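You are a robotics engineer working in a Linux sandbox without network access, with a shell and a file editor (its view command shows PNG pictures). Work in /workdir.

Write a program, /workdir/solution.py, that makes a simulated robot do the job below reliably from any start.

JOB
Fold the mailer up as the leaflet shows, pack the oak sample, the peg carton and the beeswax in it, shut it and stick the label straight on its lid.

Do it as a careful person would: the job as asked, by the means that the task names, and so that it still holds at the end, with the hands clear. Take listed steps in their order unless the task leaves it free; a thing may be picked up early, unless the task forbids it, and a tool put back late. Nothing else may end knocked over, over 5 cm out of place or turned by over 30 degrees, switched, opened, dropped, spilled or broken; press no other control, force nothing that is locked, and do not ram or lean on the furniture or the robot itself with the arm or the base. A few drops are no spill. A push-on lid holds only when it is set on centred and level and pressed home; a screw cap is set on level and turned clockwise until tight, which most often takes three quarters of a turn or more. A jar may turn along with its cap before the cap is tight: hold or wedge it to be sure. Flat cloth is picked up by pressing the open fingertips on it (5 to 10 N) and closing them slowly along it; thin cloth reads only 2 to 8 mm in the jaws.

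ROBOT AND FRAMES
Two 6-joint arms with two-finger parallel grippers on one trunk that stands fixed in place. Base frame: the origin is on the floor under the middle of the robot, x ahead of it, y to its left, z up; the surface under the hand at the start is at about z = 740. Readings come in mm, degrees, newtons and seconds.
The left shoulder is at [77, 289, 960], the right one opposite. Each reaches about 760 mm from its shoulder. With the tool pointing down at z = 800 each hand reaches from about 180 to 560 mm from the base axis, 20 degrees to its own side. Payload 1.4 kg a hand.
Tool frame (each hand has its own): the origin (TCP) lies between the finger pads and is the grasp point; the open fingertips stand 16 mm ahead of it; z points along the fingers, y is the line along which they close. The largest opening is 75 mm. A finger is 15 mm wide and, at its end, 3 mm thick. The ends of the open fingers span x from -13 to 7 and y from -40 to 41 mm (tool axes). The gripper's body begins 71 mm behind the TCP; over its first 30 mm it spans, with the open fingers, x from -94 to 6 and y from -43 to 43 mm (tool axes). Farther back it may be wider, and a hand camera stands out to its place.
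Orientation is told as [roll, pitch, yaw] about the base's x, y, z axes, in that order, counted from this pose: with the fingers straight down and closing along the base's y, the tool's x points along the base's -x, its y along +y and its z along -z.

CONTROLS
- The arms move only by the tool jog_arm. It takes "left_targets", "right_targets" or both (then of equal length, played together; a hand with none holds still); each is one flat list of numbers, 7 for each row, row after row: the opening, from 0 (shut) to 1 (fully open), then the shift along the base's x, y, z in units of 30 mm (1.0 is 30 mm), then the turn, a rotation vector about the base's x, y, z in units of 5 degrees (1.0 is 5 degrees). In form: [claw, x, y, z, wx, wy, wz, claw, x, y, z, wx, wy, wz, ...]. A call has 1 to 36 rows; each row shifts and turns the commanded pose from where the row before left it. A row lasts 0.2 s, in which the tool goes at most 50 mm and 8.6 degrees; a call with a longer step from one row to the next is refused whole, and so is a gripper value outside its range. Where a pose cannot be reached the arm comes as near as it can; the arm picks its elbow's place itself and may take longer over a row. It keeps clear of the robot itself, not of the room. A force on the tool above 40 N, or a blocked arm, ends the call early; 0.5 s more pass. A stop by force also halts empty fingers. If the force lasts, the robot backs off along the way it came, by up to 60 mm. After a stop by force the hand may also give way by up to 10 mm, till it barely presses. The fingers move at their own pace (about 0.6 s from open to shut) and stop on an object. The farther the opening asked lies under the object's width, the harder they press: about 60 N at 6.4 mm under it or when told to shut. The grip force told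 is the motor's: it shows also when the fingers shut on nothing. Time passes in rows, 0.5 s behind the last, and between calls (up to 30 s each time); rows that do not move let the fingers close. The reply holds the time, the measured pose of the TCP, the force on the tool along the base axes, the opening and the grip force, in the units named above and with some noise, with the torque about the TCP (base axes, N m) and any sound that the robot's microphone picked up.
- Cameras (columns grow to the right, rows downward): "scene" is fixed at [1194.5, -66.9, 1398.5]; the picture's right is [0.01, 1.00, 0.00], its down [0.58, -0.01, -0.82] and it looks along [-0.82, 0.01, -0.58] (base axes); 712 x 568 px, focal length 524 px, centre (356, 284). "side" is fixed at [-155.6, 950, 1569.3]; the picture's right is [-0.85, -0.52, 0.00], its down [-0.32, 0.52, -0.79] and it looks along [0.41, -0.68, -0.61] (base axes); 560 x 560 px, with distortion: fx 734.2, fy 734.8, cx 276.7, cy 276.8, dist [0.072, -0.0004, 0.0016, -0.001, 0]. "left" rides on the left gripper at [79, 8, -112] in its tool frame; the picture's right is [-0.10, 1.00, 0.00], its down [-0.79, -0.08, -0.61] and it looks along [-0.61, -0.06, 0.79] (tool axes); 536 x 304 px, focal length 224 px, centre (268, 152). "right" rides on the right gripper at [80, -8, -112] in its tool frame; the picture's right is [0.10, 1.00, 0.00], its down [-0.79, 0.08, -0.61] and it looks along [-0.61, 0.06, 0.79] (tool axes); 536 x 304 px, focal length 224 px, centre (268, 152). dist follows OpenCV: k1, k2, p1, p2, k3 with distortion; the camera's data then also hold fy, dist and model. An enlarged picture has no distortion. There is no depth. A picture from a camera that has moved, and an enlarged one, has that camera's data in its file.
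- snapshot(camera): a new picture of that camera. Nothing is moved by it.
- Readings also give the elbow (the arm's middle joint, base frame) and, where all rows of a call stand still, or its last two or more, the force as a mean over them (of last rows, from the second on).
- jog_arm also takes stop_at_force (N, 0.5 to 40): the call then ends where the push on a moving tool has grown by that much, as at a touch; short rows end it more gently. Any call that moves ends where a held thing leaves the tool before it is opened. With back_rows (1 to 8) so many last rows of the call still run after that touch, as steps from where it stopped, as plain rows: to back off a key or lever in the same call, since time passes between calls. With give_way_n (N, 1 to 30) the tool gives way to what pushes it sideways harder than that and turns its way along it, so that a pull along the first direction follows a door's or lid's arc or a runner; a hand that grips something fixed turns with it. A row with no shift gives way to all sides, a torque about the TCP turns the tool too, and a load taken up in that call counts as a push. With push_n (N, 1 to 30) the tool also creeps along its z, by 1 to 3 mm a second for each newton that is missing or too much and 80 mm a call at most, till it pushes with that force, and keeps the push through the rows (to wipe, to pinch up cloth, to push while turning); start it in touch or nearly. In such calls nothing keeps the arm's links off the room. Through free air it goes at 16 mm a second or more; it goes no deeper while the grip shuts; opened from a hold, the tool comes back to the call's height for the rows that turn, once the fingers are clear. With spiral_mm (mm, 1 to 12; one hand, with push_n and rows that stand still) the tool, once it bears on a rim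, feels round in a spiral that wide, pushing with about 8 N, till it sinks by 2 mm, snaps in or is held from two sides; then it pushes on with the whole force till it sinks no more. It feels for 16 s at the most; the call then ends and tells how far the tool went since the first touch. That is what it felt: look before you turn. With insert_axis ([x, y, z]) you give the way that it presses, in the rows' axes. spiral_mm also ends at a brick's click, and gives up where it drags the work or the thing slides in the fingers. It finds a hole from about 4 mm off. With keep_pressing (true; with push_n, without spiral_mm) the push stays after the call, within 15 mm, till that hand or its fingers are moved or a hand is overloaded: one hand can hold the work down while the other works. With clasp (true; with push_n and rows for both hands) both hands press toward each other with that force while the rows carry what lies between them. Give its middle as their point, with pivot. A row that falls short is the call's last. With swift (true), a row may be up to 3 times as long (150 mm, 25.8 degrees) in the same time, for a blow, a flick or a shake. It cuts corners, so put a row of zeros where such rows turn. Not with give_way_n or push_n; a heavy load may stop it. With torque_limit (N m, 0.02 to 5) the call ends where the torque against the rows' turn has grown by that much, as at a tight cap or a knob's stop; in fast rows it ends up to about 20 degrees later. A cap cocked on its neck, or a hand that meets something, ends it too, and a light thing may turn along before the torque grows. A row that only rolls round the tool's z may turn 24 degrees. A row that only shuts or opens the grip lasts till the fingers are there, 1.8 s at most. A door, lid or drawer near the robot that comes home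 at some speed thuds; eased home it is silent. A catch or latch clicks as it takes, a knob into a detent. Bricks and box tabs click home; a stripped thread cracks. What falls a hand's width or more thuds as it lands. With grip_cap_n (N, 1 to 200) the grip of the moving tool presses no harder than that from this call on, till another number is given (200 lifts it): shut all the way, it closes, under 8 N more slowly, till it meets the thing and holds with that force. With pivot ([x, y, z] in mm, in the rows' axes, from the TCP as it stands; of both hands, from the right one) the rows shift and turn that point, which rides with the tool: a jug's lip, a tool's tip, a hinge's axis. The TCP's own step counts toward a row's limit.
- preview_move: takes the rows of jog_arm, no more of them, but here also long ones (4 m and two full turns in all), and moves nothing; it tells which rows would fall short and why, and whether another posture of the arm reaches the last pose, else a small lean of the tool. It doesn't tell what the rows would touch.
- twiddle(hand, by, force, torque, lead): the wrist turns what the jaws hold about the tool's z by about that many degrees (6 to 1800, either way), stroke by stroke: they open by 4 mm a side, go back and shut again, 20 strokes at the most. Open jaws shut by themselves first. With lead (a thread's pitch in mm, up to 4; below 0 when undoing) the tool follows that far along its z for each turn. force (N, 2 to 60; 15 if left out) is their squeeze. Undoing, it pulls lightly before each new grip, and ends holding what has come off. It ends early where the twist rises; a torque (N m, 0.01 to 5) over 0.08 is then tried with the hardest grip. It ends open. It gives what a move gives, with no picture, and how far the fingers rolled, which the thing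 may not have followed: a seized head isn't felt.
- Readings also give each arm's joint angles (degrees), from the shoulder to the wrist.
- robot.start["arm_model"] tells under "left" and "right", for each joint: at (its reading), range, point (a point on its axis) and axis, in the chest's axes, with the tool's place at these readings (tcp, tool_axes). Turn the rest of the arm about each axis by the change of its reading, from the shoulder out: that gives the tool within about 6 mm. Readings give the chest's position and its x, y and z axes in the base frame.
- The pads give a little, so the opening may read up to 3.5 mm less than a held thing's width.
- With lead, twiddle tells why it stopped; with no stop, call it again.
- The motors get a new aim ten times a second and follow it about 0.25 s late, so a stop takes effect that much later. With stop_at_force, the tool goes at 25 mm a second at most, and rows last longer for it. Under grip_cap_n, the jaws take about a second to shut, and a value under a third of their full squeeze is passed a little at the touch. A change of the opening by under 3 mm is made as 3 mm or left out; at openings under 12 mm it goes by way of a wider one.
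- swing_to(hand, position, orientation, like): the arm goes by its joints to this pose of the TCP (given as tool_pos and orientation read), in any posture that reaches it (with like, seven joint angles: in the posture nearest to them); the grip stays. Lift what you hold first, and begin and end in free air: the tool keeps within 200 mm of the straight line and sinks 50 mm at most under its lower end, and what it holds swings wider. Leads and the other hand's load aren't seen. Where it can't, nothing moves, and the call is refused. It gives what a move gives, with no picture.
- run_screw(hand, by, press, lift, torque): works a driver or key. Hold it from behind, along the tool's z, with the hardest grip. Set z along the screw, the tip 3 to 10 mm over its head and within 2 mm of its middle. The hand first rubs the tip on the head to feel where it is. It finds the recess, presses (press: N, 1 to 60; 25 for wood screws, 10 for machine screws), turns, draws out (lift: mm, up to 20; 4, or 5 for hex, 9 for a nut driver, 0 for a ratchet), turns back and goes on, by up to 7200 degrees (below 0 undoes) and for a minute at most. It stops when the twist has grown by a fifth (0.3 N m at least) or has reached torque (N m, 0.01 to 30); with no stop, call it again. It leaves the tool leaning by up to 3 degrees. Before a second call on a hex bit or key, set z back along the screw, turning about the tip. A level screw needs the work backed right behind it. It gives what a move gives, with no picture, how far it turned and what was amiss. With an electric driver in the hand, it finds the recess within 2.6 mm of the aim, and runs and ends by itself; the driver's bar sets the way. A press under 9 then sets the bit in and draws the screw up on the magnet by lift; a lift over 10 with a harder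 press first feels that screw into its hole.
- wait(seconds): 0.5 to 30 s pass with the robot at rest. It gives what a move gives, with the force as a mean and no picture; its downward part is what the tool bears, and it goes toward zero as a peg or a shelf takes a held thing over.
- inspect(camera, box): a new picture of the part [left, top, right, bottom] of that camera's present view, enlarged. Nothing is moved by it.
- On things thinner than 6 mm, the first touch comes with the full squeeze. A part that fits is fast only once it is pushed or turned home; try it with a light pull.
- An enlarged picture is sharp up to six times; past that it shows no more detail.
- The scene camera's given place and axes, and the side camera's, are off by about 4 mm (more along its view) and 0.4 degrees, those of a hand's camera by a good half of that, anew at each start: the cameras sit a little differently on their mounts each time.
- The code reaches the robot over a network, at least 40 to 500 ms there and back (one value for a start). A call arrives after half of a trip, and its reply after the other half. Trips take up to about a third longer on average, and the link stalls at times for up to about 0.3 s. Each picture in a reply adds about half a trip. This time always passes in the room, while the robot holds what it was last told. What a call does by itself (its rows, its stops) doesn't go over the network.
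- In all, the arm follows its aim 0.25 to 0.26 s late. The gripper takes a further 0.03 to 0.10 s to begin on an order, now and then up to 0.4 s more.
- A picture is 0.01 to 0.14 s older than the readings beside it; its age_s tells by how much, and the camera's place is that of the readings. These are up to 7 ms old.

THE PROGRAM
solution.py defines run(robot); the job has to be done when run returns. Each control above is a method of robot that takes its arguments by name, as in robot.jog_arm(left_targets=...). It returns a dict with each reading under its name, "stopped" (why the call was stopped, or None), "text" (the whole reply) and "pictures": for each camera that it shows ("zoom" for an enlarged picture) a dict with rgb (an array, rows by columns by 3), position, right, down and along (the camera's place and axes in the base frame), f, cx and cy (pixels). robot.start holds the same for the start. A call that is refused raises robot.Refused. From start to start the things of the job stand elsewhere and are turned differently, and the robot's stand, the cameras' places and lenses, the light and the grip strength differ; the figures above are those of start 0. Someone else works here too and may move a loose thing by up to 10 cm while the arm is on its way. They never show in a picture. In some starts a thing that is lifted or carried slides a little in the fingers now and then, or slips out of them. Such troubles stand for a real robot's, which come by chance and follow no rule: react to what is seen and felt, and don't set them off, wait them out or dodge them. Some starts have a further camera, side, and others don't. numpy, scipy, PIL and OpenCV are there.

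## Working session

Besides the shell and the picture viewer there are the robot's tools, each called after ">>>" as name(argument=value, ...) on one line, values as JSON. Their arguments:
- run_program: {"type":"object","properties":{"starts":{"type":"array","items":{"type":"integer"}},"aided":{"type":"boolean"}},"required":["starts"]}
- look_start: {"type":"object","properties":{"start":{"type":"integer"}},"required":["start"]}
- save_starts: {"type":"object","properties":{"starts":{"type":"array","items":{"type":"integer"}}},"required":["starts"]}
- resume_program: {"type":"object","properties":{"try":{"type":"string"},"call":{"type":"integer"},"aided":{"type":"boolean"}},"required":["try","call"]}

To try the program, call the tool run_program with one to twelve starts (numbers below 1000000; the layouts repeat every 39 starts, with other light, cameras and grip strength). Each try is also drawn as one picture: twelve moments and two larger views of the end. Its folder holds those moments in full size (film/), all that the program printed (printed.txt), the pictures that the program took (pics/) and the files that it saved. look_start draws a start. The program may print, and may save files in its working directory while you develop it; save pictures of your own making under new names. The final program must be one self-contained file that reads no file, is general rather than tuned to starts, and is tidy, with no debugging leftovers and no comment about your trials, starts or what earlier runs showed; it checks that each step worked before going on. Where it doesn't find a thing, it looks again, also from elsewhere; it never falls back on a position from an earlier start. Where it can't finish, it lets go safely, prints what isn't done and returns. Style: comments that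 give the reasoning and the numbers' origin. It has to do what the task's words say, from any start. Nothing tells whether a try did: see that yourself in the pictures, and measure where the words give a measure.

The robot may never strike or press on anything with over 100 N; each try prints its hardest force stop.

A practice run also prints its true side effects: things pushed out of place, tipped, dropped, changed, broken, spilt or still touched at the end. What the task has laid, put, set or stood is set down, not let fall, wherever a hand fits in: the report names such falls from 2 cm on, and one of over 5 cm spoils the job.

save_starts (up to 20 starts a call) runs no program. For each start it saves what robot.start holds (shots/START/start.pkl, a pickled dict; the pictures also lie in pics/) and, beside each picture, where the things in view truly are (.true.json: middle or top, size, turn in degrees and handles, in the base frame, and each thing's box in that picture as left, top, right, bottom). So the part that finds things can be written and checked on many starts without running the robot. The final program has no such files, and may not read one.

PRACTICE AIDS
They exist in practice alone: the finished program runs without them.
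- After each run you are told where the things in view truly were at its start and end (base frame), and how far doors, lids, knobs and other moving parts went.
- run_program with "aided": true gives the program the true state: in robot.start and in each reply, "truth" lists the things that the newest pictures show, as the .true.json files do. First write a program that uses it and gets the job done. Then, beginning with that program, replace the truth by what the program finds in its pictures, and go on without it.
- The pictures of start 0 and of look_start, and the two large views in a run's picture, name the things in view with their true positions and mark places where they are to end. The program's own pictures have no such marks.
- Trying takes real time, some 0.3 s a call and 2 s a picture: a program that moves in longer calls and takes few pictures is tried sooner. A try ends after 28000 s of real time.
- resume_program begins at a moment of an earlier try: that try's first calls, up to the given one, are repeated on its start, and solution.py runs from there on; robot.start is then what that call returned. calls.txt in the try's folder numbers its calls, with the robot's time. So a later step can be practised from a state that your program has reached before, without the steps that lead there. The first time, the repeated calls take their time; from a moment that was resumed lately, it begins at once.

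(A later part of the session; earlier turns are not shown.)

View /workdir/tmp/m.png

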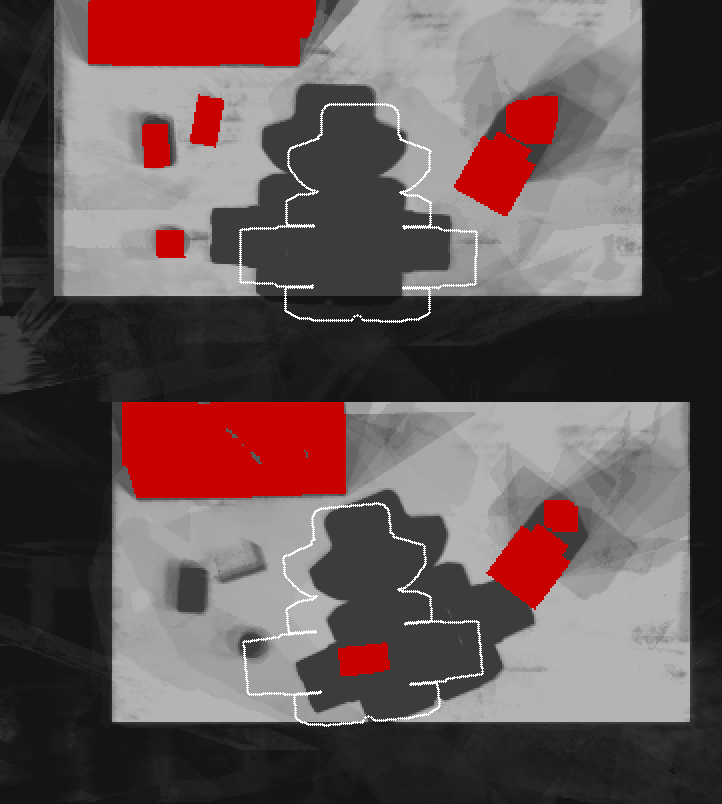

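View /workdir/tmp/m2.png

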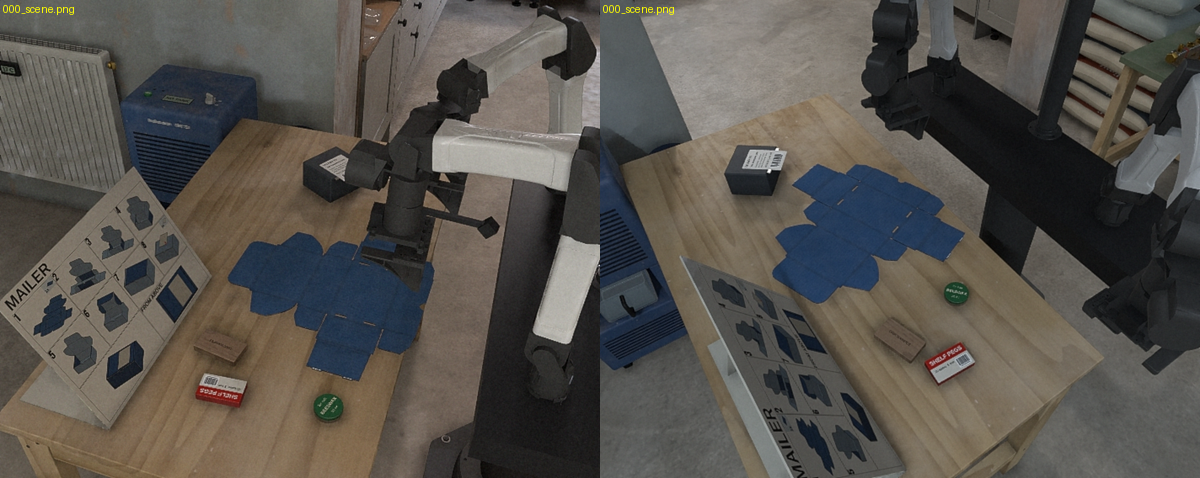

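```bash
cd /workdir && wc -l src/* && cat src/l_label.py
```

```text
   215 src/a_geo.py
   211 src/b_see.py
   151 src/c_world.py
   240 src/d_move.py
   156 src/e_work.py
   157 src/f_find.py
   252 src/g_room.py
   134 src/h_carry.py
   115 src/i_push.py
   342 src/j_fold.py
   157 src/k_shut.py
   150 src/l_label.py
    95 src/m_plan.py
   178 src/n_job.py
    98 src/y_dev.py
     2 src/z_exp.py
  2653 total


# ---------------------------------------------------------------- the label

# Where the leaflet shows the label, in the mailer's frame.
LABEL_SPOT = shift(20.5, 0, 72)
# The label hangs 87 mm from the grip, and has to pass over the feeder and the box.
LABEL_WAY = 175
LID_HOLDS = [aim((89, 27, 73), -59, (22, 8)), aim((89, 20, 73), -75, (28, 14)), aim((88, 0, 73), -90, (25, 8))]


def label_jaws(slant, side, tilt, free, width=0.0):
    """The jaws round the label's near end, in its frame. They come in `slant` degrees off its length, with either
    `side` up, and the label is bent up by `tilt` about a line `free` mm from the grip."""
    grip, fingers = np.array([-22 * sin(slant), -37, 0]), np.array([sin(slant), cos(slant), 0])
    level = pose(np.c_[np.cross(side * Z, fingers), side * Z, fingers], grip) @ shift(z=-12)
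    return Aim(spin(-X, tilt, grip + free * Y) @ level, width)


def under_edge(slant, side, tilt, raised, behind=0.0):
    """The lower pad on the label's edge while that is bent up by `raised` degrees, 29 mm from the feeder's rim.
    The upper fingertip stays 13 mm over the label."""
    width = np.interp(raised, (0, tilt), (min((17 * sin(tilt) + 13) / cos(tilt), OPEN), 16))
    edge = 29 * np.array([0, cos(tilt) - cos(raised), sin(raised) - sin(tilt)])
    return label_jaws(slant, side, tilt, 16, width).moved(shift(*edge + (width / 2 - behind) * np.array([0, sin(tilt), cos(tilt)])))


def laying(slant, side, tilt, turn, free, width=0.0, back=0.0):
    return label_jaws(slant, side, tilt, free, width).moved(LABEL_SPOT @ spin(Z, turn) @ shift(y=-back))


def leaving(*plan):
    return [laying(*plan, 14, 14, back) for back in (0, 36)]


class Labeller(Shutter):
    """The feeder stands on the right, so the right hand takes the label."""

    def plan_label(self):
        """The grip's slant and side, the tilts at the feeder and on the lid, and the label's turn on the lid."""
        feeder, box = self.room.feeder()[:1], [(self.world.floor(), (-95, -61, 0), (95, 61, 60))]
        slants, sides, tilts = np.arange(-75, 76, 7.5), (1, -1), np.array([30, 40, 45, 50, 55, 60, 66])

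        def costs(frame, boxes, poses):
            aims = [[one.moved(frame) for one in poses(slant, side, tilt)] for slant in slants for side in sides for tilt in tilts]
            margins = []
            for stage in [*zip(*aims), [raised_to(way[-1], TABLE + LABEL_WAY) for way in aims]]:
                tools, widths = np.array([one.tool for one in stage]), np.array([one.width for one in stage])
                margins += [self.hand_margins("right", tools, boxes, widths), (hand_points(tools, widths)[0][..., 2].min(1) - TABLE) / 12]
            return shortfall(np.min(margins, 0)).reshape(-1, len(tilts))

        take = 0.004 * np.abs(tilts - 57) + costs(self.room.label.frame(), feeder, lambda *grip: [
            under_edge(*grip, 0, 7), under_edge(*grip, 0, 7).drawn_back(35), label_jaws(*grip, 16), label_jaws(*grip, 90)])
        plans = []
        for turn in (0, 180):
            lay = 0.006 * np.abs(tilts - 45) + costs(self.world.floor(), feeder + box, lambda *grip: [*leaving(*grip, turn), laying(*grip, turn, 87)])
            for k, (slant, side) in enumerate((slant, side) for slant in slants for side in sides):
                gap = self.best_hold(leaving(slant, side, tilts[lay[k].argmin()], turn))[1]
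                plans.append((take[k].min() + lay[k].min() + shortfall(gap / 30) + 0.002 * abs(slant) + turn / 1000,
                              slant, side, tilts[take[k].argmin()], tilts[lay[k].argmin()], turn))
        self.say('label plan', min(plans))
        self.require(min(plans)[0] < 1.5, "the label cannot be reached")
        return min(plans)[1:]

    def look_at_label(self):
        """Looks down on the label's place with the right hand; tells whether the label is there."""
        label = self.room.label
        overs = [aim(solid(label.place, TABLE + 140), camera, solid(lean * heading(camera), 0), OPEN)
                 for lean in (0, -12, 12) for camera in range(0, 360, 15)]
        margins = self.hand_margins("right", np.array([over.tool for over in overs]), self.room.feeder())
        self.travel("right", overs[np.argmax(np.minimum(margins, 2))], 120)
        return self.spot(label, self.toned([self.view("right")]), 130)

    def squeeze(self):
        """Shuts the right hand as hard as it can, and returns the motor's force."""
        return self.push(rest=5, grip_cap_n=200, right=[self.arms["right"].aim.but(0)])["right_grip_force"]

    def take_label(self):
        """Bends the label's free end up with the lower pad, pinches it and peels the label off."""
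        self.park(*HANDS)
        self.survey()
        self.stand_by("left")
        empty = self.squeeze()
        if not self.look_at_label():
            self.search_for(self.room.label)
            self.require(self.look_at_label(), "the label does not show on the feeder")
        slant, side, tilt, *on_lid = self.plan_label()
        frame, self.label_plan = self.room.label.frame(), (slant, side, *on_lid)
        around = under_edge(slant, side, tilt, 0, 7).moved(frame)
        self.travel("right", around.drawn_back(35), 130, within=2)
        self.go(right=[around], within=1.5, speed=60)
        self.push(30, 1, right=[under_edge(slant, side, tilt, raised).moved(frame) for raised in steps(0, tilt, 12)])
        self.push(40, 4, grip_cap_n=6, right=[label_jaws(slant, side, tilt, 16).moved(frame)])
        self.squeeze(); self.show("label pinched", "right")
        peeled = label_jaws(slant, side, tilt, 90).moved(frame)
        self.push(50, 1, right=[peeled, raised_to(peeled, TABLE + LABEL_WAY)]); self.show("label peeled", "right"); self.say('empty', empty)
        # The label reads only 0 to 0.4 mm, but the motor presses a third harder on it than on nothing.
        self.require(self.squeeze() > 1.18 * empty or self.arms["right"].width > 0.15, "the label is not in the jaws")

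    def best_hold(self, clear_of):
        """The way for the left hand to hold the shut box that keeps farthest from the right hand's aims, and that gap."""
        def gap(hold):
            both = self.placed("left", [hold] * len(clear_of)), self.placed("right", clear_of)
            return arms_apart(*[(np.array([one.tool for one in aims]), np.array([one.width for one in aims])) for aims in both]).min()

        return max(((hold, gap(hold)) for hold in LID_HOLDS), key=lambda pair: pair[1])

    def hold_lid(self, *clear_of):
        on = self.best_hold(clear_of)[0]
        self.travel("left", self.placed("left", [on.moved(shift(25, 0, 40))])[0], 105)
        self.move("left", on.moved(shift(z=7)), within=2)
        self.press("left", on, on.but(force=(-3, 0, -16)), rest=1); self.show("holds", "left")

    def lay_label(self):
        """Rolls the label on from its far end. The lower pad sticks to the glue, and is drawn out from under the tail."""
        plan = self.label_plan
        (over,) = self.placed("right", [laying(*plan, 87)])
        self.travel("right", raised_to(over, TABLE + LABEL_WAY), LABEL_WAY, speed=110)
        self.park("left")
        with suppress(Hindered):
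            self.survey((), 3, ("left", "scene"))
        self.move("right", laying(*plan, 87).moved(shift(z=14)), within=1.5, speed=90); self.show("label over", "right")
        self.press("right", laying(*plan, 80), speed=40, rest=1)
        self.press("right", laying(*plan, 14), speed=40, rest=1); self.show("label laid", "right")
        opened, drawn = leaving(*plan)
        self.hold_lid(opened, drawn)
        self.press("right", opened, rest=3)
        self.press("right", drawn, speed=40, rest=1); self.show("label left", "right")
        self.move("right", drawn.moved(shift(z=35)))
        self.let_go("left")

    def wipe_label(self):
        """Strokes across the label with the shut fingertips, which are 15 mm wide, from its far end to its tail."""
        lanes = np.linspace(43, -43, 7) * cos(self.label_plan[-1])
        path = [touch(apply(LABEL_SPOT, (side * 32 * (-1) ** k, lane, 0)), -Z, -90, (20, 0), 0, (side * (-1) ** k, 0, -4))
                for k, lane in enumerate(lanes) for side in (-1, 1)]
        above = [end.but(force=NOTHING).moved(shift(z=8)) for end in (path[0], path[-1])]
        self.travel("right", self.placed("right", above)[0], 105, within=2)
        self.hold_lid(*path)
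        self.press("right", *path, above[1], speed=70); self.show("wiped", "right")
        self.park("right")
        self.let_go("left")

    def check_label(self):
        label = self.room.label
        self.survey()
        spot = self.world.floor() @ LABEL_SPOT
        label.place, label.yaw, label.base = flat(spot[:3, 3]), bearing(flat(spot[:3, 0])), 70
        self.require(self.spot(label, self.toned([self.view(hand) for hand in HANDS]), 50), "the label is not on the lid")
        self.require(abs(label.yaw - bearing(flat(spot[:3, 0]))) < 6, "the label is crooked")
```

```bash
cd /workdir && cat src/n_job.py
```

```text
# ---------------------------------------------------------------- the job

def area(points):
    """The part of the table's grid that points cover."""
    covered = np.zeros(TABLE_GRID.shape, np.uint8)
    cells = (flat(points) - TABLE_GRID[0, 0]) / CELL + 0.5 + 0.5j
    covered[tuple(np.clip(part, 0, n - 1).astype(int) for part, n in zip((cells.real, cells.imag), covered.shape))] = 1
    return cv2.morphologyEx(covered, cv2.MORPH_CLOSE, np.ones((8, 8))) > 0


class Packer(Labeller):
    def cost(self, parts, lie):
        return sum(shortfall(self.scripts[part].margins(self.world, self.room, *lie)).sum() for part in parts)

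    def best_lie(self, *parts):
        """Where the mailer has to lie for these parts of the job, and how short of room the arms still are there."""
        def cost(lie):
            return self.cost(parts, lie) + 1e-6 * np.sum(((lie - (390, 5, -90)) * (3, 1, 4)) ** 2)

        tried = sorted((np.array([x, y, yaw]) for x in (340, 370, 400) for y in range(-150, 151, 50) for yaw in (-125, -110, -95, -80)), key=cost)
        found = min((minimize(cost, lie, method="Nelder-Mead", options=dict(
            initial_simplex=lie + np.r_[np.zeros((1, 3)), np.diag([15, 25, 6])], xatol=1, fatol=0.02, maxfev=60))
            for lie in tried[:3]), key=lambda result: result.fun)
        return found.x, found.fun

    def choose_lies(self):
        both, cost = self.best_lie("ears", "box")
        self.lies = {"ears": both, "box": both, "lid": self.best_lie("lid")[0]}
        if cost > 0.6:
            (ears, first), (box, second) = self.best_lie("ears"), self.best_lie("box")
            if first + second < cost - 0.3:
                self.lies.update(ears=ears, box=box)
        self.say('lies', self.lies, cost)

    def busy_area(self):
        """Where the blank will be pushed along, and where card and hands will come down to the goods' height."""
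        parts = [apply(lying(self.lie() + share * self.short_of(self.lies["ears"])), EDGE_POINT) for share in np.linspace(0.3, 1, 8)]
        for part, lie in self.lies.items():
            script = self.scripts[part]
            points = apply(shift(*lie[:2]) @ spin(Z, lie[2]), np.vstack([script.hands, script.card]))
            parts.append(points[points[:, 2] < TABLE + 32])
        # Beside the box, the hand needs room to take a good.
        return Plan(area(np.vstack(parts + [solid(grid(flat(self.lies["lid"]) + 45, 155, 175, 10), 0).reshape(-1, 3)])))

    def clear_table(self):
        busy = self.busy_area()

        def room_of(good):
            return busy.distance[good.beyond(TABLE_GRID, good.place, good.yaw) < 0].min()

        for good in sorted(self.room.goods, key=room_of):
            if room_of(good) < 22:
                self.carry(good, *self.depots(good, busy), 25)

    def settle(self, part):
        """Brings the mailer to where this part of the job can be done, unless it lies well enough."""
        goal = self.lies[part]
        for tries in range(18):
            off, cost = np.linalg.norm(self.short_of(goal) * LIE_SCALE), self.cost([part], self.lie())
            if off < 8 + tries or off < 40 and cost < (1.25 + tries / 20) * self.cost([part], goal) + 0.2:
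                return self.park(*HANDS)
            (self.drag if max(self.world.angles().values()) > 80 else self.push_blank)(goal)
        raise Hindered("the mailer could not be brought within reach")

    def packed(self, good):
        return np.all(np.abs(apply(inverse(self.world.floor()), solid(good.place, TABLE))[:2]) < (65, 38))

    def pile(self, good):
        """How high the box's floor and the other goods in it reach."""
        return CARD + sum(other.size[2] for other in self.room.goods if other is not good and self.packed(other))

    def find_again(self, good):
        """Looks for a good that has left the jaws, first in the box if that stands. In the box's shade the oak's hue
        is lost, but the first good is all that is not blue there."""
        if self.locked("left"):
            base = self.pile(good)
            inside = Thing(good.name, good.size, good.corner, good.looks if base > CARD else looks_unlike_card, base)
            inside.place = flat(self.lie())
            self.travel("left", self.placed("left", [aim((25, 0, 105 + base), 0, (14, 0), OPEN)])[0], 105)
            if self.spot(inside, self.toned([self.view("left")]), 50) and self.packed(inside):
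                good.place, good.yaw, good.base = inside.place, inside.yaw, base
                return
        good.base = 0
        self.search_for(good)

    def pack(self, good):
        """The fingers only fit in the middle of the box, so the goods are stacked there."""
        self.park(*HANDS)
        self.survey()
        floor = self.world.floor()
        self.carry(good, [floor @ shift(z=self.pile(good)) @ spin(Z, 180)], [0], 97, -210 * floor[:3, 0])
        self.find_again(good)

    def recover(self, ranges):
        """Sets down what is carried, lets go of all, draws the hands back and looks at everything afresh."""
        good = self.carrying
        self.withdraw()
        for cameras in (HANDS, HANDS + tuple(self.fixed)):
            with suppress(Hindered):
                self.survey(ranges, 12, cameras)
                break
        else:
            if self.angle("back") < 20:
                self.stand_by(*HANDS)
                self.find_blank([self.view(name) for name in HANDS + tuple(self.fixed)])
        if good:
            self.find_again(good)

    def withdraw(self):
        good, self.carrying = self.carrying, None
        for arm in self.arms.values():
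            arm.restart()
        if good and self.arms["left"].width > good.size[1] - 6:
            held = self.arms["left"].aim
            with suppress(Hindered):
                self.push(50, 2, stop_at_force=12, left=[held.moved(shift(z=TABLE + 4 - apply(held.tool, held.at)[2]))])
            self.arms["left"].restart()
        for hand, arm in self.arms.items():
            loose = arm.aim.but(min(max(arm.width + 8, 30), OPEN))
            with suppress(Hindered):
                self.push(rest=3, grip_cap_n=200, **{hand: [loose]})
                if loose.tool[2, 3] < TABLE + 90 or loose.tool[2, 2] > -0.8:
                    self.go(speed=90, **{hand: [loose.drawn_back(60)]})
        within_reach = np.abs(self.short_of((390, 0, -90)) / (80, 200, 40)).max() < 1
        for hand, arm in self.arms.items():
            with suppress(Hindered, self.robot.Refused):
                (self.park if within_reach else self.stand_by)(hand)
                if arm.adrift:
                    self.anchor(hand)

    def attempt(self, what, action, done=None, ranges=(), tries=4):
        """Tries a step till it has gone through and, where there is a test for that, is done."""
        for _ in range(tries):
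            try:
                action()
                if done is None or done():
                    return
                self.say('NOT DONE', what)
            except (Hindered, self.robot.Refused) as trouble:
                self.say('TROUBLE', what, trouble)
            self.recover(ranges)
            if done and done():
                return
        raise Hindered(f"could not {what}")

    def fold(self, part, step):
        def action():
            if not any(map(self.holds, HANDS)):
                self.settle(part)
            step.action()

        self.attempt(step.what, action, step.done, step.ranges)

    def prepare(self):
        self.explore()
        self.choose_lies()

    def stick_label(self):
        self.attempt("take the label", self.take_label)
        # Off the feeder the label has only one try; what of it has got on the lid is still pressed down.
        with suppress(Hindered):
            self.attempt("lay the label", self.lay_label, tries=1)
        self.attempt("press the label on", self.wipe_label)
        self.check_label()

    def agenda(self):
        """What is to be done, in order."""
        self.scripts = rehearse(self)
        return [("look round", self.prepare),
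                ("make room", partial(self.attempt, "make room", self.clear_table)),
                *((step.what, partial(self.fold, "ears", step)) for step in self.ear_steps()),
                *((step.what, partial(self.fold, "box", step)) for step in self.box_steps()),
                ("bring the box", partial(self.attempt, "bring the box", partial(self.settle, "lid"))),
                *((f"pack {k}", lambda k=k: self.attempt("pack", partial(self.pack, self.room.goods[k]), partial(self.packed, self.room.goods[k]))) for k in range(3)),
                *((step.what, partial(self.fold, "lid", step)) for step in self.lid_steps()),
                ("stick the label", self.stick_label)]
```

```bash
cd /workdir && cat src/d_move.py src/e_work.py
```

```text
# ---------------------------------------------------------------- moving

OPEN = 75.0
ROW = 0.2
# Degrees that each joint gives for a newton metre.
GIVE = np.array([0.72, 0.72, 0.72, 5.7, 5.7, 5.7])


class Hindered(Exception):
    """A step did not go as it should."""


class Aim:
    """Where a hand is to be: its true pose, its opening, and the force that it is to put on the tool point `at`."""

    def __init__(self, tool, width, force=(0, 0, 0), at=(0, 0, 16)):
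        self.tool, self.width, self.force, self.at = tool, width, np.array(force, float), np.array(at, float)

    def moved(self, T):
        return Aim(T @ self.tool, self.width, T[:3, :3] @ self.force, self.at)

    def but(self, width=None, force=None):
        return Aim(self.tool, self.width if width is None else width, self.force if force is None else force, self.at)

    def drawn_back(self, by):
        return self.moved(shift(*-by * self.tool[:3, 2]))

    def mirrored(self):
        flip = np.diag([-1.0, 1, 1, 1]) @ self.tool @ np.diag([1.0, -1, 1, 1])
        return Aim(flip, self.width, self.force * (-1, 1, 1), self.at * (1, -1, 1))

    def toward(self, other, share):
        tool = nudge(between(self.tool, other.tool) * share, self.tool[:3, 3]) @ self.tool
        return Aim(tool, other.width, self.force + (other.force - self.force) * share, other.at)


def aim(point, camera, lean=(0, 0), width=0.0, force=(0, 0, 0), at=(0, 0, 16)):
    """The hand with its point `at` on `point`, fingers down, the camera's side toward the bearing `camera`,
    and its top leant toward +u and then toward +v by `lean`."""
    turn = spin(-X, lean[1]) @ spin(Y, lean[0]) @ spin(Z, camera) @ spin(X, 180)
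    return Aim(shift(*point) @ turn @ shift(*-np.array(at, float)), width, force, at)


def fingertip(width, finger=0):
    """The corners of a fingertip (+1 or -1 along the tool's y), or of both (0)."""
    sides = [s * (width / 2 + y) for s in ([finger] if finger else [1, -1]) for y in (0, 4.5)]
    return np.array([(x, y, 16.3) for x in (-8.5, 7) for y in sides])


def touch(point, way, camera, lean=(0, 0), width=0.0, force=(0, 0, 0), finger=0):
    """As `aim`, with the fingertip that leads along `way` just touching the plane across it at `point`."""
    corners = fingertip(width, finger)
    middle = corners.mean(0)
    turn = aim(point, camera, lean).tool[:3, :3]
    ahead = ((corners - middle) @ turn.T @ way).max()
    return aim(np.array(point) - ahead * np.array(way), camera, lean, width, force, middle)


def finger_skin(width, finger):
    """Points on the edges of a finger's last 44 mm (or of both fingers'), from its outline in the pictures."""
    z = np.arange(16.3, -28, -1.5)
    slope, back = np.interp(-z, (-16.3, 0, 20, 33), (-8.5, -19.5, -32, -48)), np.interp(-z, (-16.3, 0, 12, 28), (4.5, 5.5, 8, 14))
    return np.concatenate([np.c_[x + 0 * z, s * (width / 2 + y) + 0 * z, z] for s in ([finger] if finger else [1, -1])
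                           for x, y in ((7, 0), (7, back), (-8.5, back), (slope, 0), (slope, 4.5))])


def against(panel, frame, spot, camera, lean, width=0.0, finger=0, force=(0, 0, 0)):
    """The hand with its fingertip behind `spot` of a panel, so near that the finger touches the outer face.
    `force` is told in the flat blank's axes."""
    tip = fingertip(width, finger).mean(0)
    hand = aim(apply(frame, (*spot, 0)), camera, lean, width, frame[:3, :3] @ force, tip)
    skin = apply(inverse(frame) @ hand.tool, finger_skin(width, finger))
    over = skin[owner_at(skin) == list(PANELS).index(panel) + 1, 2].max()
    return hand.moved(shift(*-over * frame[:3, 2]))


def hooked(frame, edge, inward, camera, lean, tip, overlap=0.0, along=0.0, across=0.0, width=0.0):
    """The hand with its point `tip` reaching `overlap` past a panel's edge, behind its outer face. It pushes
    `along` the panel (`inward` from the edge) and `across` it."""
    inward, normal = frame[:3, :3] @ inward, frame[:3, 2]
    hand = aim(apply(frame, (*edge, 0)), camera, lean, width, along * inward + across * normal, tip)
    fingers = hand.tool[:3, 2]
    return hand.moved(shift(*overlap * (fingers if fingers @ normal < 0 else inward)))


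class Arm:
    """Turns aims into rows. The joints stick till the command leads them by a certain angle, which is learnt."""

    def __init__(self, world, hand, start):
        self.world, self.hand, self.chain = world, hand, world.chains[hand]
        self.lead = np.outer([-1, 1], [0.3, 1.0, 0.8, 0.6, 0.6, 0.4])
        self.way, self.adrift = np.zeros(6), False
        self.read(start)
        self.command, self.aim, self.aim_q = self.told, Aim(self.tool(), OPEN), self.q

    def read(self, reply):
        turn = Rotation.from_euler("xyz", reply[self.hand + "_orientation"], degrees=True).as_matrix()
        self.told = pose(turn @ np.diag([-1.0, 1, -1]), reply[self.hand + "_tool_pos"])
        self.q = self.chain.solve(self.told, np.array(reply[self.hand + "_joint angles"])[REAL_JOINTS])
        self.width = reply[self.hand + "_width"]
        self.force = np.array(reply[self.hand + "_contact_force"])

    def tool(self):
        return self.world.correction(self.hand, self.q, self.way) @ self.told

    def torques(self, q, goal):
        wrench = np.r_[goal.force, np.cross(goal.tool[:3, :3] @ goal.at, goal.force) * np.radians(1)]
        return wrench @ self.chain.jacobian(q) / np.radians(1) / 1000

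    def row(self, goal):
        q = self.aim_q
        for _ in range(2):
            q = self.chain.solve(inverse(self.world.correction(self.hand, q, self.way)) @ goal.tool, q)
        load = GIVE * self.torques(q, goal)
        change = q - self.aim_q + 0.3 * (load - GIVE * self.torques(self.aim_q, self.aim))
        self.way = np.clip(self.way + change / 0.1, -1, 1)
        lead = self.lead.mean(0) + (self.lead[1] - self.lead[0]) / 2 * self.way + load
        command = self.chain.forward(np.clip(q + lead, *self.chain.limits.T))[0]
        # The robot refuses to come near its crossbar; leaning away about the fingertips gains 2 mm a degree.
        for _ in range(15):
            if outside(hand_points(command[None], OPEN)[0], *CROSSBAR).min() > 6:
                break
            command = spin(Y, 1, apply(command, (0, 0, 16))) @ command
        step = between(self.command, command)
        self.command, self.aim, self.aim_q = command, goal, q
        n = int(max(np.linalg.norm(step[:3]) / 48, np.linalg.norm(step[3:]) / 8.3)) + 1
        return [[goal.width / OPEN, *(step[:3] / n / 30), *(step[3:] / n / 5)]] * n

    def learn(self):
        lead = self.chain.solve(self.command, self.q) - self.q
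        for side, moved in enumerate((self.way < -0.99, self.way > 0.99)):
            self.lead[side, moved] += 0.7 * np.clip(lead - self.lead[side], -0.8, 0.8)[moved]

    def restart(self):
        """Lets the next move set out from where the hand is, not from where it was to be."""
        self.aim, self.aim_q = Aim(self.tool(), self.aim.width), self.q


class Rig:
    """The robot, as told in the world's true frame."""

    def __init__(self, robot):
        self.robot = robot
        self.world = World(robot.start)
        self.arms = {hand: Arm(self.world, hand, robot.start) for hand in HANDS}
        self.carrying, self.clicks, self.curled = None, 0, {}
        self.fixed = [name for name in robot.start["pictures"] if name not in HANDS]
        for hand in HANDS:
            self.world.mounts[hand] = find_mount(View(robot.start["pictures"][hand]), hand)[0]

    def call(self, tool, **arguments):
        return getattr(self.robot, tool)(**arguments)

    def play(self, paths, speed, rest=0, **options):
        """Takes each hand through its aims (the hands' n-th aims together) at `speed` mm a second."""
        marks, last = [], {hand: self.arms[hand].aim for hand in paths}
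        for k in range(max(map(len, paths.values()))):
            ends, count = {hand: path[min(k, len(path) - 1)] for hand, path in paths.items()}, 1
            for hand, end in ends.items():
                change = between(last[hand].tool, end.tool)
                length = max(np.linalg.norm(change[:3]), np.linalg.norm(change[3:]) * 3,
                             np.linalg.norm(end.force - last[hand].force) * 2)
                count = max(count, length / (speed * ROW), np.linalg.norm(change[3:]) / 7.5)
            count = int(np.ceil(count - 0.05))
            marks += [{hand: last[hand].toward(end, (i + 1) / count) for hand, end in ends.items()} for i in range(count)]
            last = ends
        marks += [last] * rest
        jolts = int(speed <= 70)
        while marks:
            rows, ends = {hand: [] for hand in marks[0]}, [0]
            before = {arm: dict(vars(arm)) for arm in self.arms.values()}
            while len(ends) <= len(marks) and ends[-1] < 30:
                for hand, mark in marks[len(ends) - 1].items():
                    rows[hand] += self.arms[hand].row(mark)
                ends.append(max(map(len, rows.values())))
                for made in rows.values():
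                    made += [[made[-1][0]] + [0] * 6] * (ends[-1] - len(made))
            try:
                reply = self.call("jog_arm", **options, **{
                    hand + "_targets": [float(x) for row in made for x in row] for hand, made in rows.items()})
            except self.robot.Refused as refusal:
                for arm, state in before.items():
                    vars(arm).update(state)
                raise Hindered(str(refusal)) from None
            self.clicks += reply.get("heard", "").count("click")
            for arm in self.arms.values():
                arm.read(reply)
            done, stop = len(ends) - 1, reply["stopped"] or "out of reach" in reply["text"] and "a pose was out of reach"
            if stop:
                holding = {hand: arm.aim for hand, arm in self.arms.items() if hand not in rows and arm.aim.force.any()}
                for hand in HANDS if reply["stopped"] else rows:
                    self.arms[hand].command, self.arms[hand].adrift = self.arms[hand].told, True
                    self.arms[hand].restart()
                # Card that slips from the jaws where it was only being bent is no reason to give up; nor is, in a slow
                # move, the one jolt of card that snaps through.
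                jolts -= "force on the tool" in stop
                if self.carrying or jolts < 0 or not re.search("left the tool|force on the tool", stop):
                    raise Hindered(stop)
                done = min(np.searchsorted(ends, int(re.search(r"row (\d+)", stop)[1])), len(marks) - 1)
                marks = [{**mark, **holding} for mark in marks]
            marks = marks[done:]
        return reply

    def go(self, speed=170, within=None, **paths):
        """Through free air; with `within`, it corrects till the fingertips are so many mm from the last aims."""
        for _ in range(4):
            for hand in paths:
                self.arms[hand].restart()
            self.play(paths, speed, rest=1 if within else 0)
            for hand in paths:
                self.arms[hand].learn()
            paths = {hand: path[-1:] for hand, path in paths.items() if within and np.linalg.norm(
                apply(self.arms[hand].tool(), path[-1].at) - apply(path[-1].tool, path[-1].at)) > within}
            if not paths:
                break

    def anchor(self, hand):
        """A stop leaves the commanded pose unknown; in free air, a swing to where the hand is sets it anew."""
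        arm = self.arms[hand]
        turn = Rotation.from_matrix(arm.told[:3, :3] @ np.diag([-1.0, 1, -1])).as_euler("xyz", degrees=True)
        arm.command, arm.adrift = arm.told, False
        arm.read(self.call("swing_to", hand=hand, position=arm.told[:3, 3].tolist(), orientation=turn.tolist()))

    def push(self, speed=50, rest=0, **options):
        """In touch with something: the lag tells nothing about the joints' friction then."""
        return self.play({hand: options.pop(hand) for hand in HANDS if hand in options}, speed, rest, **options)

    def view(self, name, picture=None):
        view = View(picture or self.call("snapshot", camera=name)["pictures"][name])
        view.name = name
        if name in HANDS:
            view.q, view.way = self.arms[name].q, self.arms[name].way
        self.world.place(view)
        view.hidden = np.maximum(*(hand_mask(view, arm.tool(), arm.width) for arm in self.arms.values()))
        return view

    def look(self, *names, **options):
        return self.world.fit([self.view(name) for name in names], **options)


# ---------------------------------------------------------------- folding

def hinge(crease, angle):
    _, at, axis, _ = PANELS[crease]
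    return spin(axis, angle, at)


def steps(first, last, size=14):
    return np.linspace(first, last, int(abs(last - first) / size) + 2)


def blend(x, knots, *rows):
    """Each row's value at x, of values told at the knots."""
    return [np.interp(x, knots, row) for row in rows]


def raised_to(hand, z):
    return hand.moved(shift(z=max(z - apply(hand.tool, hand.at)[2], 0)))


OTHER = {"left": "right", "right": "left"}
NOTHING = np.zeros(3)
# A right fit finds 35 to 80 % of the edges (the arms hide the rest), a wrong one under 15 %.
FITS = 0.27
PARKED = aim((200, -10, 100), 0, (20, 0), OPEN)


class Worker(Rig):
    """Moves about the mailer. All are told in its frame, as for the right hand; the left mirrors them."""

    def require(self, holds, complaint):
        if not holds:
            raise Hindered(complaint)

    def placed(self, hand, aims):
        return [(a.mirrored() if hand == "left" else a).moved(self.world.floor()) for a in aims]

    def own(self, hand):
        """The hand's last aim, as the moves tell it."""
        last = self.arms[hand].aim.moved(inverse(self.world.floor()))
        return last.mirrored() if hand == "left" else last

    def angle(self, crease):
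        return self.world.angles()[crease]

    def panel(self, hand, name, changed=()):
        """A panel's frame as the hand's moves tell it, with some creases at other angles than now."""
        angles = {crease.replace(hand, "right") if hand in crease else crease.replace("right", "left"): angle
                  for crease, angle in self.world.angles().items()}
        return panel_frames(np.eye(4), {**angles, **dict(changed)})[name]

    def move(self, hand, *aims, **options):
        self.go(**options, **{hand: self.placed(hand, aims)})

    def press(self, hand, *aims, speed=50, rest=0, **options):
        return self.play({hand: self.placed(hand, aims)}, speed, rest, **options)

    def insist(self, hand, path, lacking=NOTHING, speed=45):
        """Follows a path under a load that is only roughly known. What the hand lacks at the end is added to the
        command, up to 15 mm, and returned."""
        arm = self.arms[hand]
        for _ in range(3):
            self.play({hand: [one.moved(shift(*lacking)) for one in path]}, speed, 1)
            path = path[-1:]
            miss = apply(path[0].tool, path[0].at) - apply(arm.tool(), path[0].at)
            if np.linalg.norm(miss) < 3:
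                break
            lacking = np.clip(lacking + 0.8 * miss, -15, 15)
        return lacking

    def route(self, hand, goal, height):
        """A way through the air with the fingertips at least so high. It follows the joints, which keeps them in range."""
        arm = self.arms[hand]
        ends = [raised_to(end, TABLE + height) for end in (arm.aim.but(force=NOTHING), goal)]
        first, last = postures(hand, np.array([end.tool for end in ends]))[0]
        path = ends[:1]
        for share in np.linspace(0, 1, int(np.abs(last - first).max() / 25) + 2)[1:-1]:
            path.append(Aim(arm.chain.forward(first + (last - first) * share)[0], goal.width))
            path[-1].tool[2, 3] = ends[0].toward(ends[1], share).tool[2, 3]
        return path + [ends[1], goal]

    def travel(self, hand, goal, height, **options):
        self.go(**{hand: self.route(hand, goal, height)}, **options)

    def park(self, *hands):
        paths = {}
        for hand in hands:
            now, (goal,) = self.arms[hand].aim.but(force=NOTHING), self.placed(hand, [PARKED])
            change = between(now.tool, goal.tool)
            if np.linalg.norm(change[3:]) > 110:
                paths[hand] = self.route(hand, goal, 105)
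            elif np.abs(change).max() > 4 or now.width < OPEN:
                paths[hand] = [raised_to(now, TABLE + 105), goal]
        if paths:
            self.go(**paths)
        for hand in hands:
            if self.arms[hand].adrift:
                self.anchor(hand)

    def survey(self, ranges=(), slid=3, cameras=HANDS):
        """Looks how the mailer lies. `ranges` tell between which angles the creases that were worked on may be,
        or, for several creases together, list their angles."""
        self.reckon([self.view(name) for name in cameras], dict(ranges), slid)

    def reckon(self, views, ranges, slid):
        world, tries = self.world, []
        before = world.x.copy(), world.P.copy()
        creases = [([world.index(key)], steps(*span, 2.5)[:, None]) if isinstance(key, str) else
                   ([world.index(crease) for crease in key], span) for key, span in ranges.items()]
        for reach in sorted({slid, max(slid, 25), 60, 120}):
            world.x, world.P = before[0].copy(), before[1].copy()
            for view in views:
                world.place(view)
            world.search(views, [([index], world.x[index] + np.linspace(-span, span, 15 if reach < 40 else 29)[:, None])
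                                 for index, span in zip(world.at["mailer"], (reach, reach, min(reach / 2, 40))) if reach > 5] + creases)
            for index, _ in creases:
                world.reset(index, world.x[index], 4)
            world.loosen(min(reach, 20), min(reach, 20) / 3)
            good, sought = world.fit(views)
            tries.append((good / max(sought, 60), world.x, world.P))
            if tries[-1][0] > FITS:
                break
        share, x, P = max(tries, key=lambda tried: tried[0])
        world.x, world.P = (x, P) if share > FITS / 2 else before
        self.require(share > FITS / 2, "the mailer does not look as it should")
        self.require(abs(flat((x - before[0])[world.at["mailer"]])) < slid + 30, "the mailer has been moved")

    def holds(self, hand):
        return self.arms[hand].aim.force.any()

    def hold(self, hand, spot, camera, lean, width=0, force=22):
        """Presses the mailer on the table with the fingertips."""
        down = touch((*spot, CARD), -Z, camera, lean, width)
        self.move(hand, down.moved(shift(z=105)), down.moved(shift(z=6)))
        self.press(hand, down, down.but(force=-force * Z), speed=70)

    def let_go(self, hand):
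        self.press(hand, self.own(hand).but(force=NOTHING), speed=100)
        self.park(hand)

    def pinch(self, hand, around, grip, thickness=CARD):
        around = around.but(34, NOTHING)
        self.move(hand, around.moved(shift(0, -20, 70)), around, within=2)
        self.press(hand, around.but(0), rest=9, grip_cap_n=grip); self.show("pinched", hand)
        self.require(0.8 < self.arms[hand].width < thickness + 3, "the card is not in the jaws")

    def unpinch(self, hand):
        loose = self.own(hand).but(force=NOTHING)
        self.press(hand, loose, speed=100)
        self.press(hand, loose.but(30), rest=2, grip_cap_n=200)
        tip = apply(loose.tool, (0, 0, 16))
        away = max(np.degrees(np.arcsin(-loose.tool[1, 2])), 0)
        self.move(hand, loose.but(30).moved(shift(0, -30, 40) @ spin(X, away, tip)))
        self.park(hand)
```

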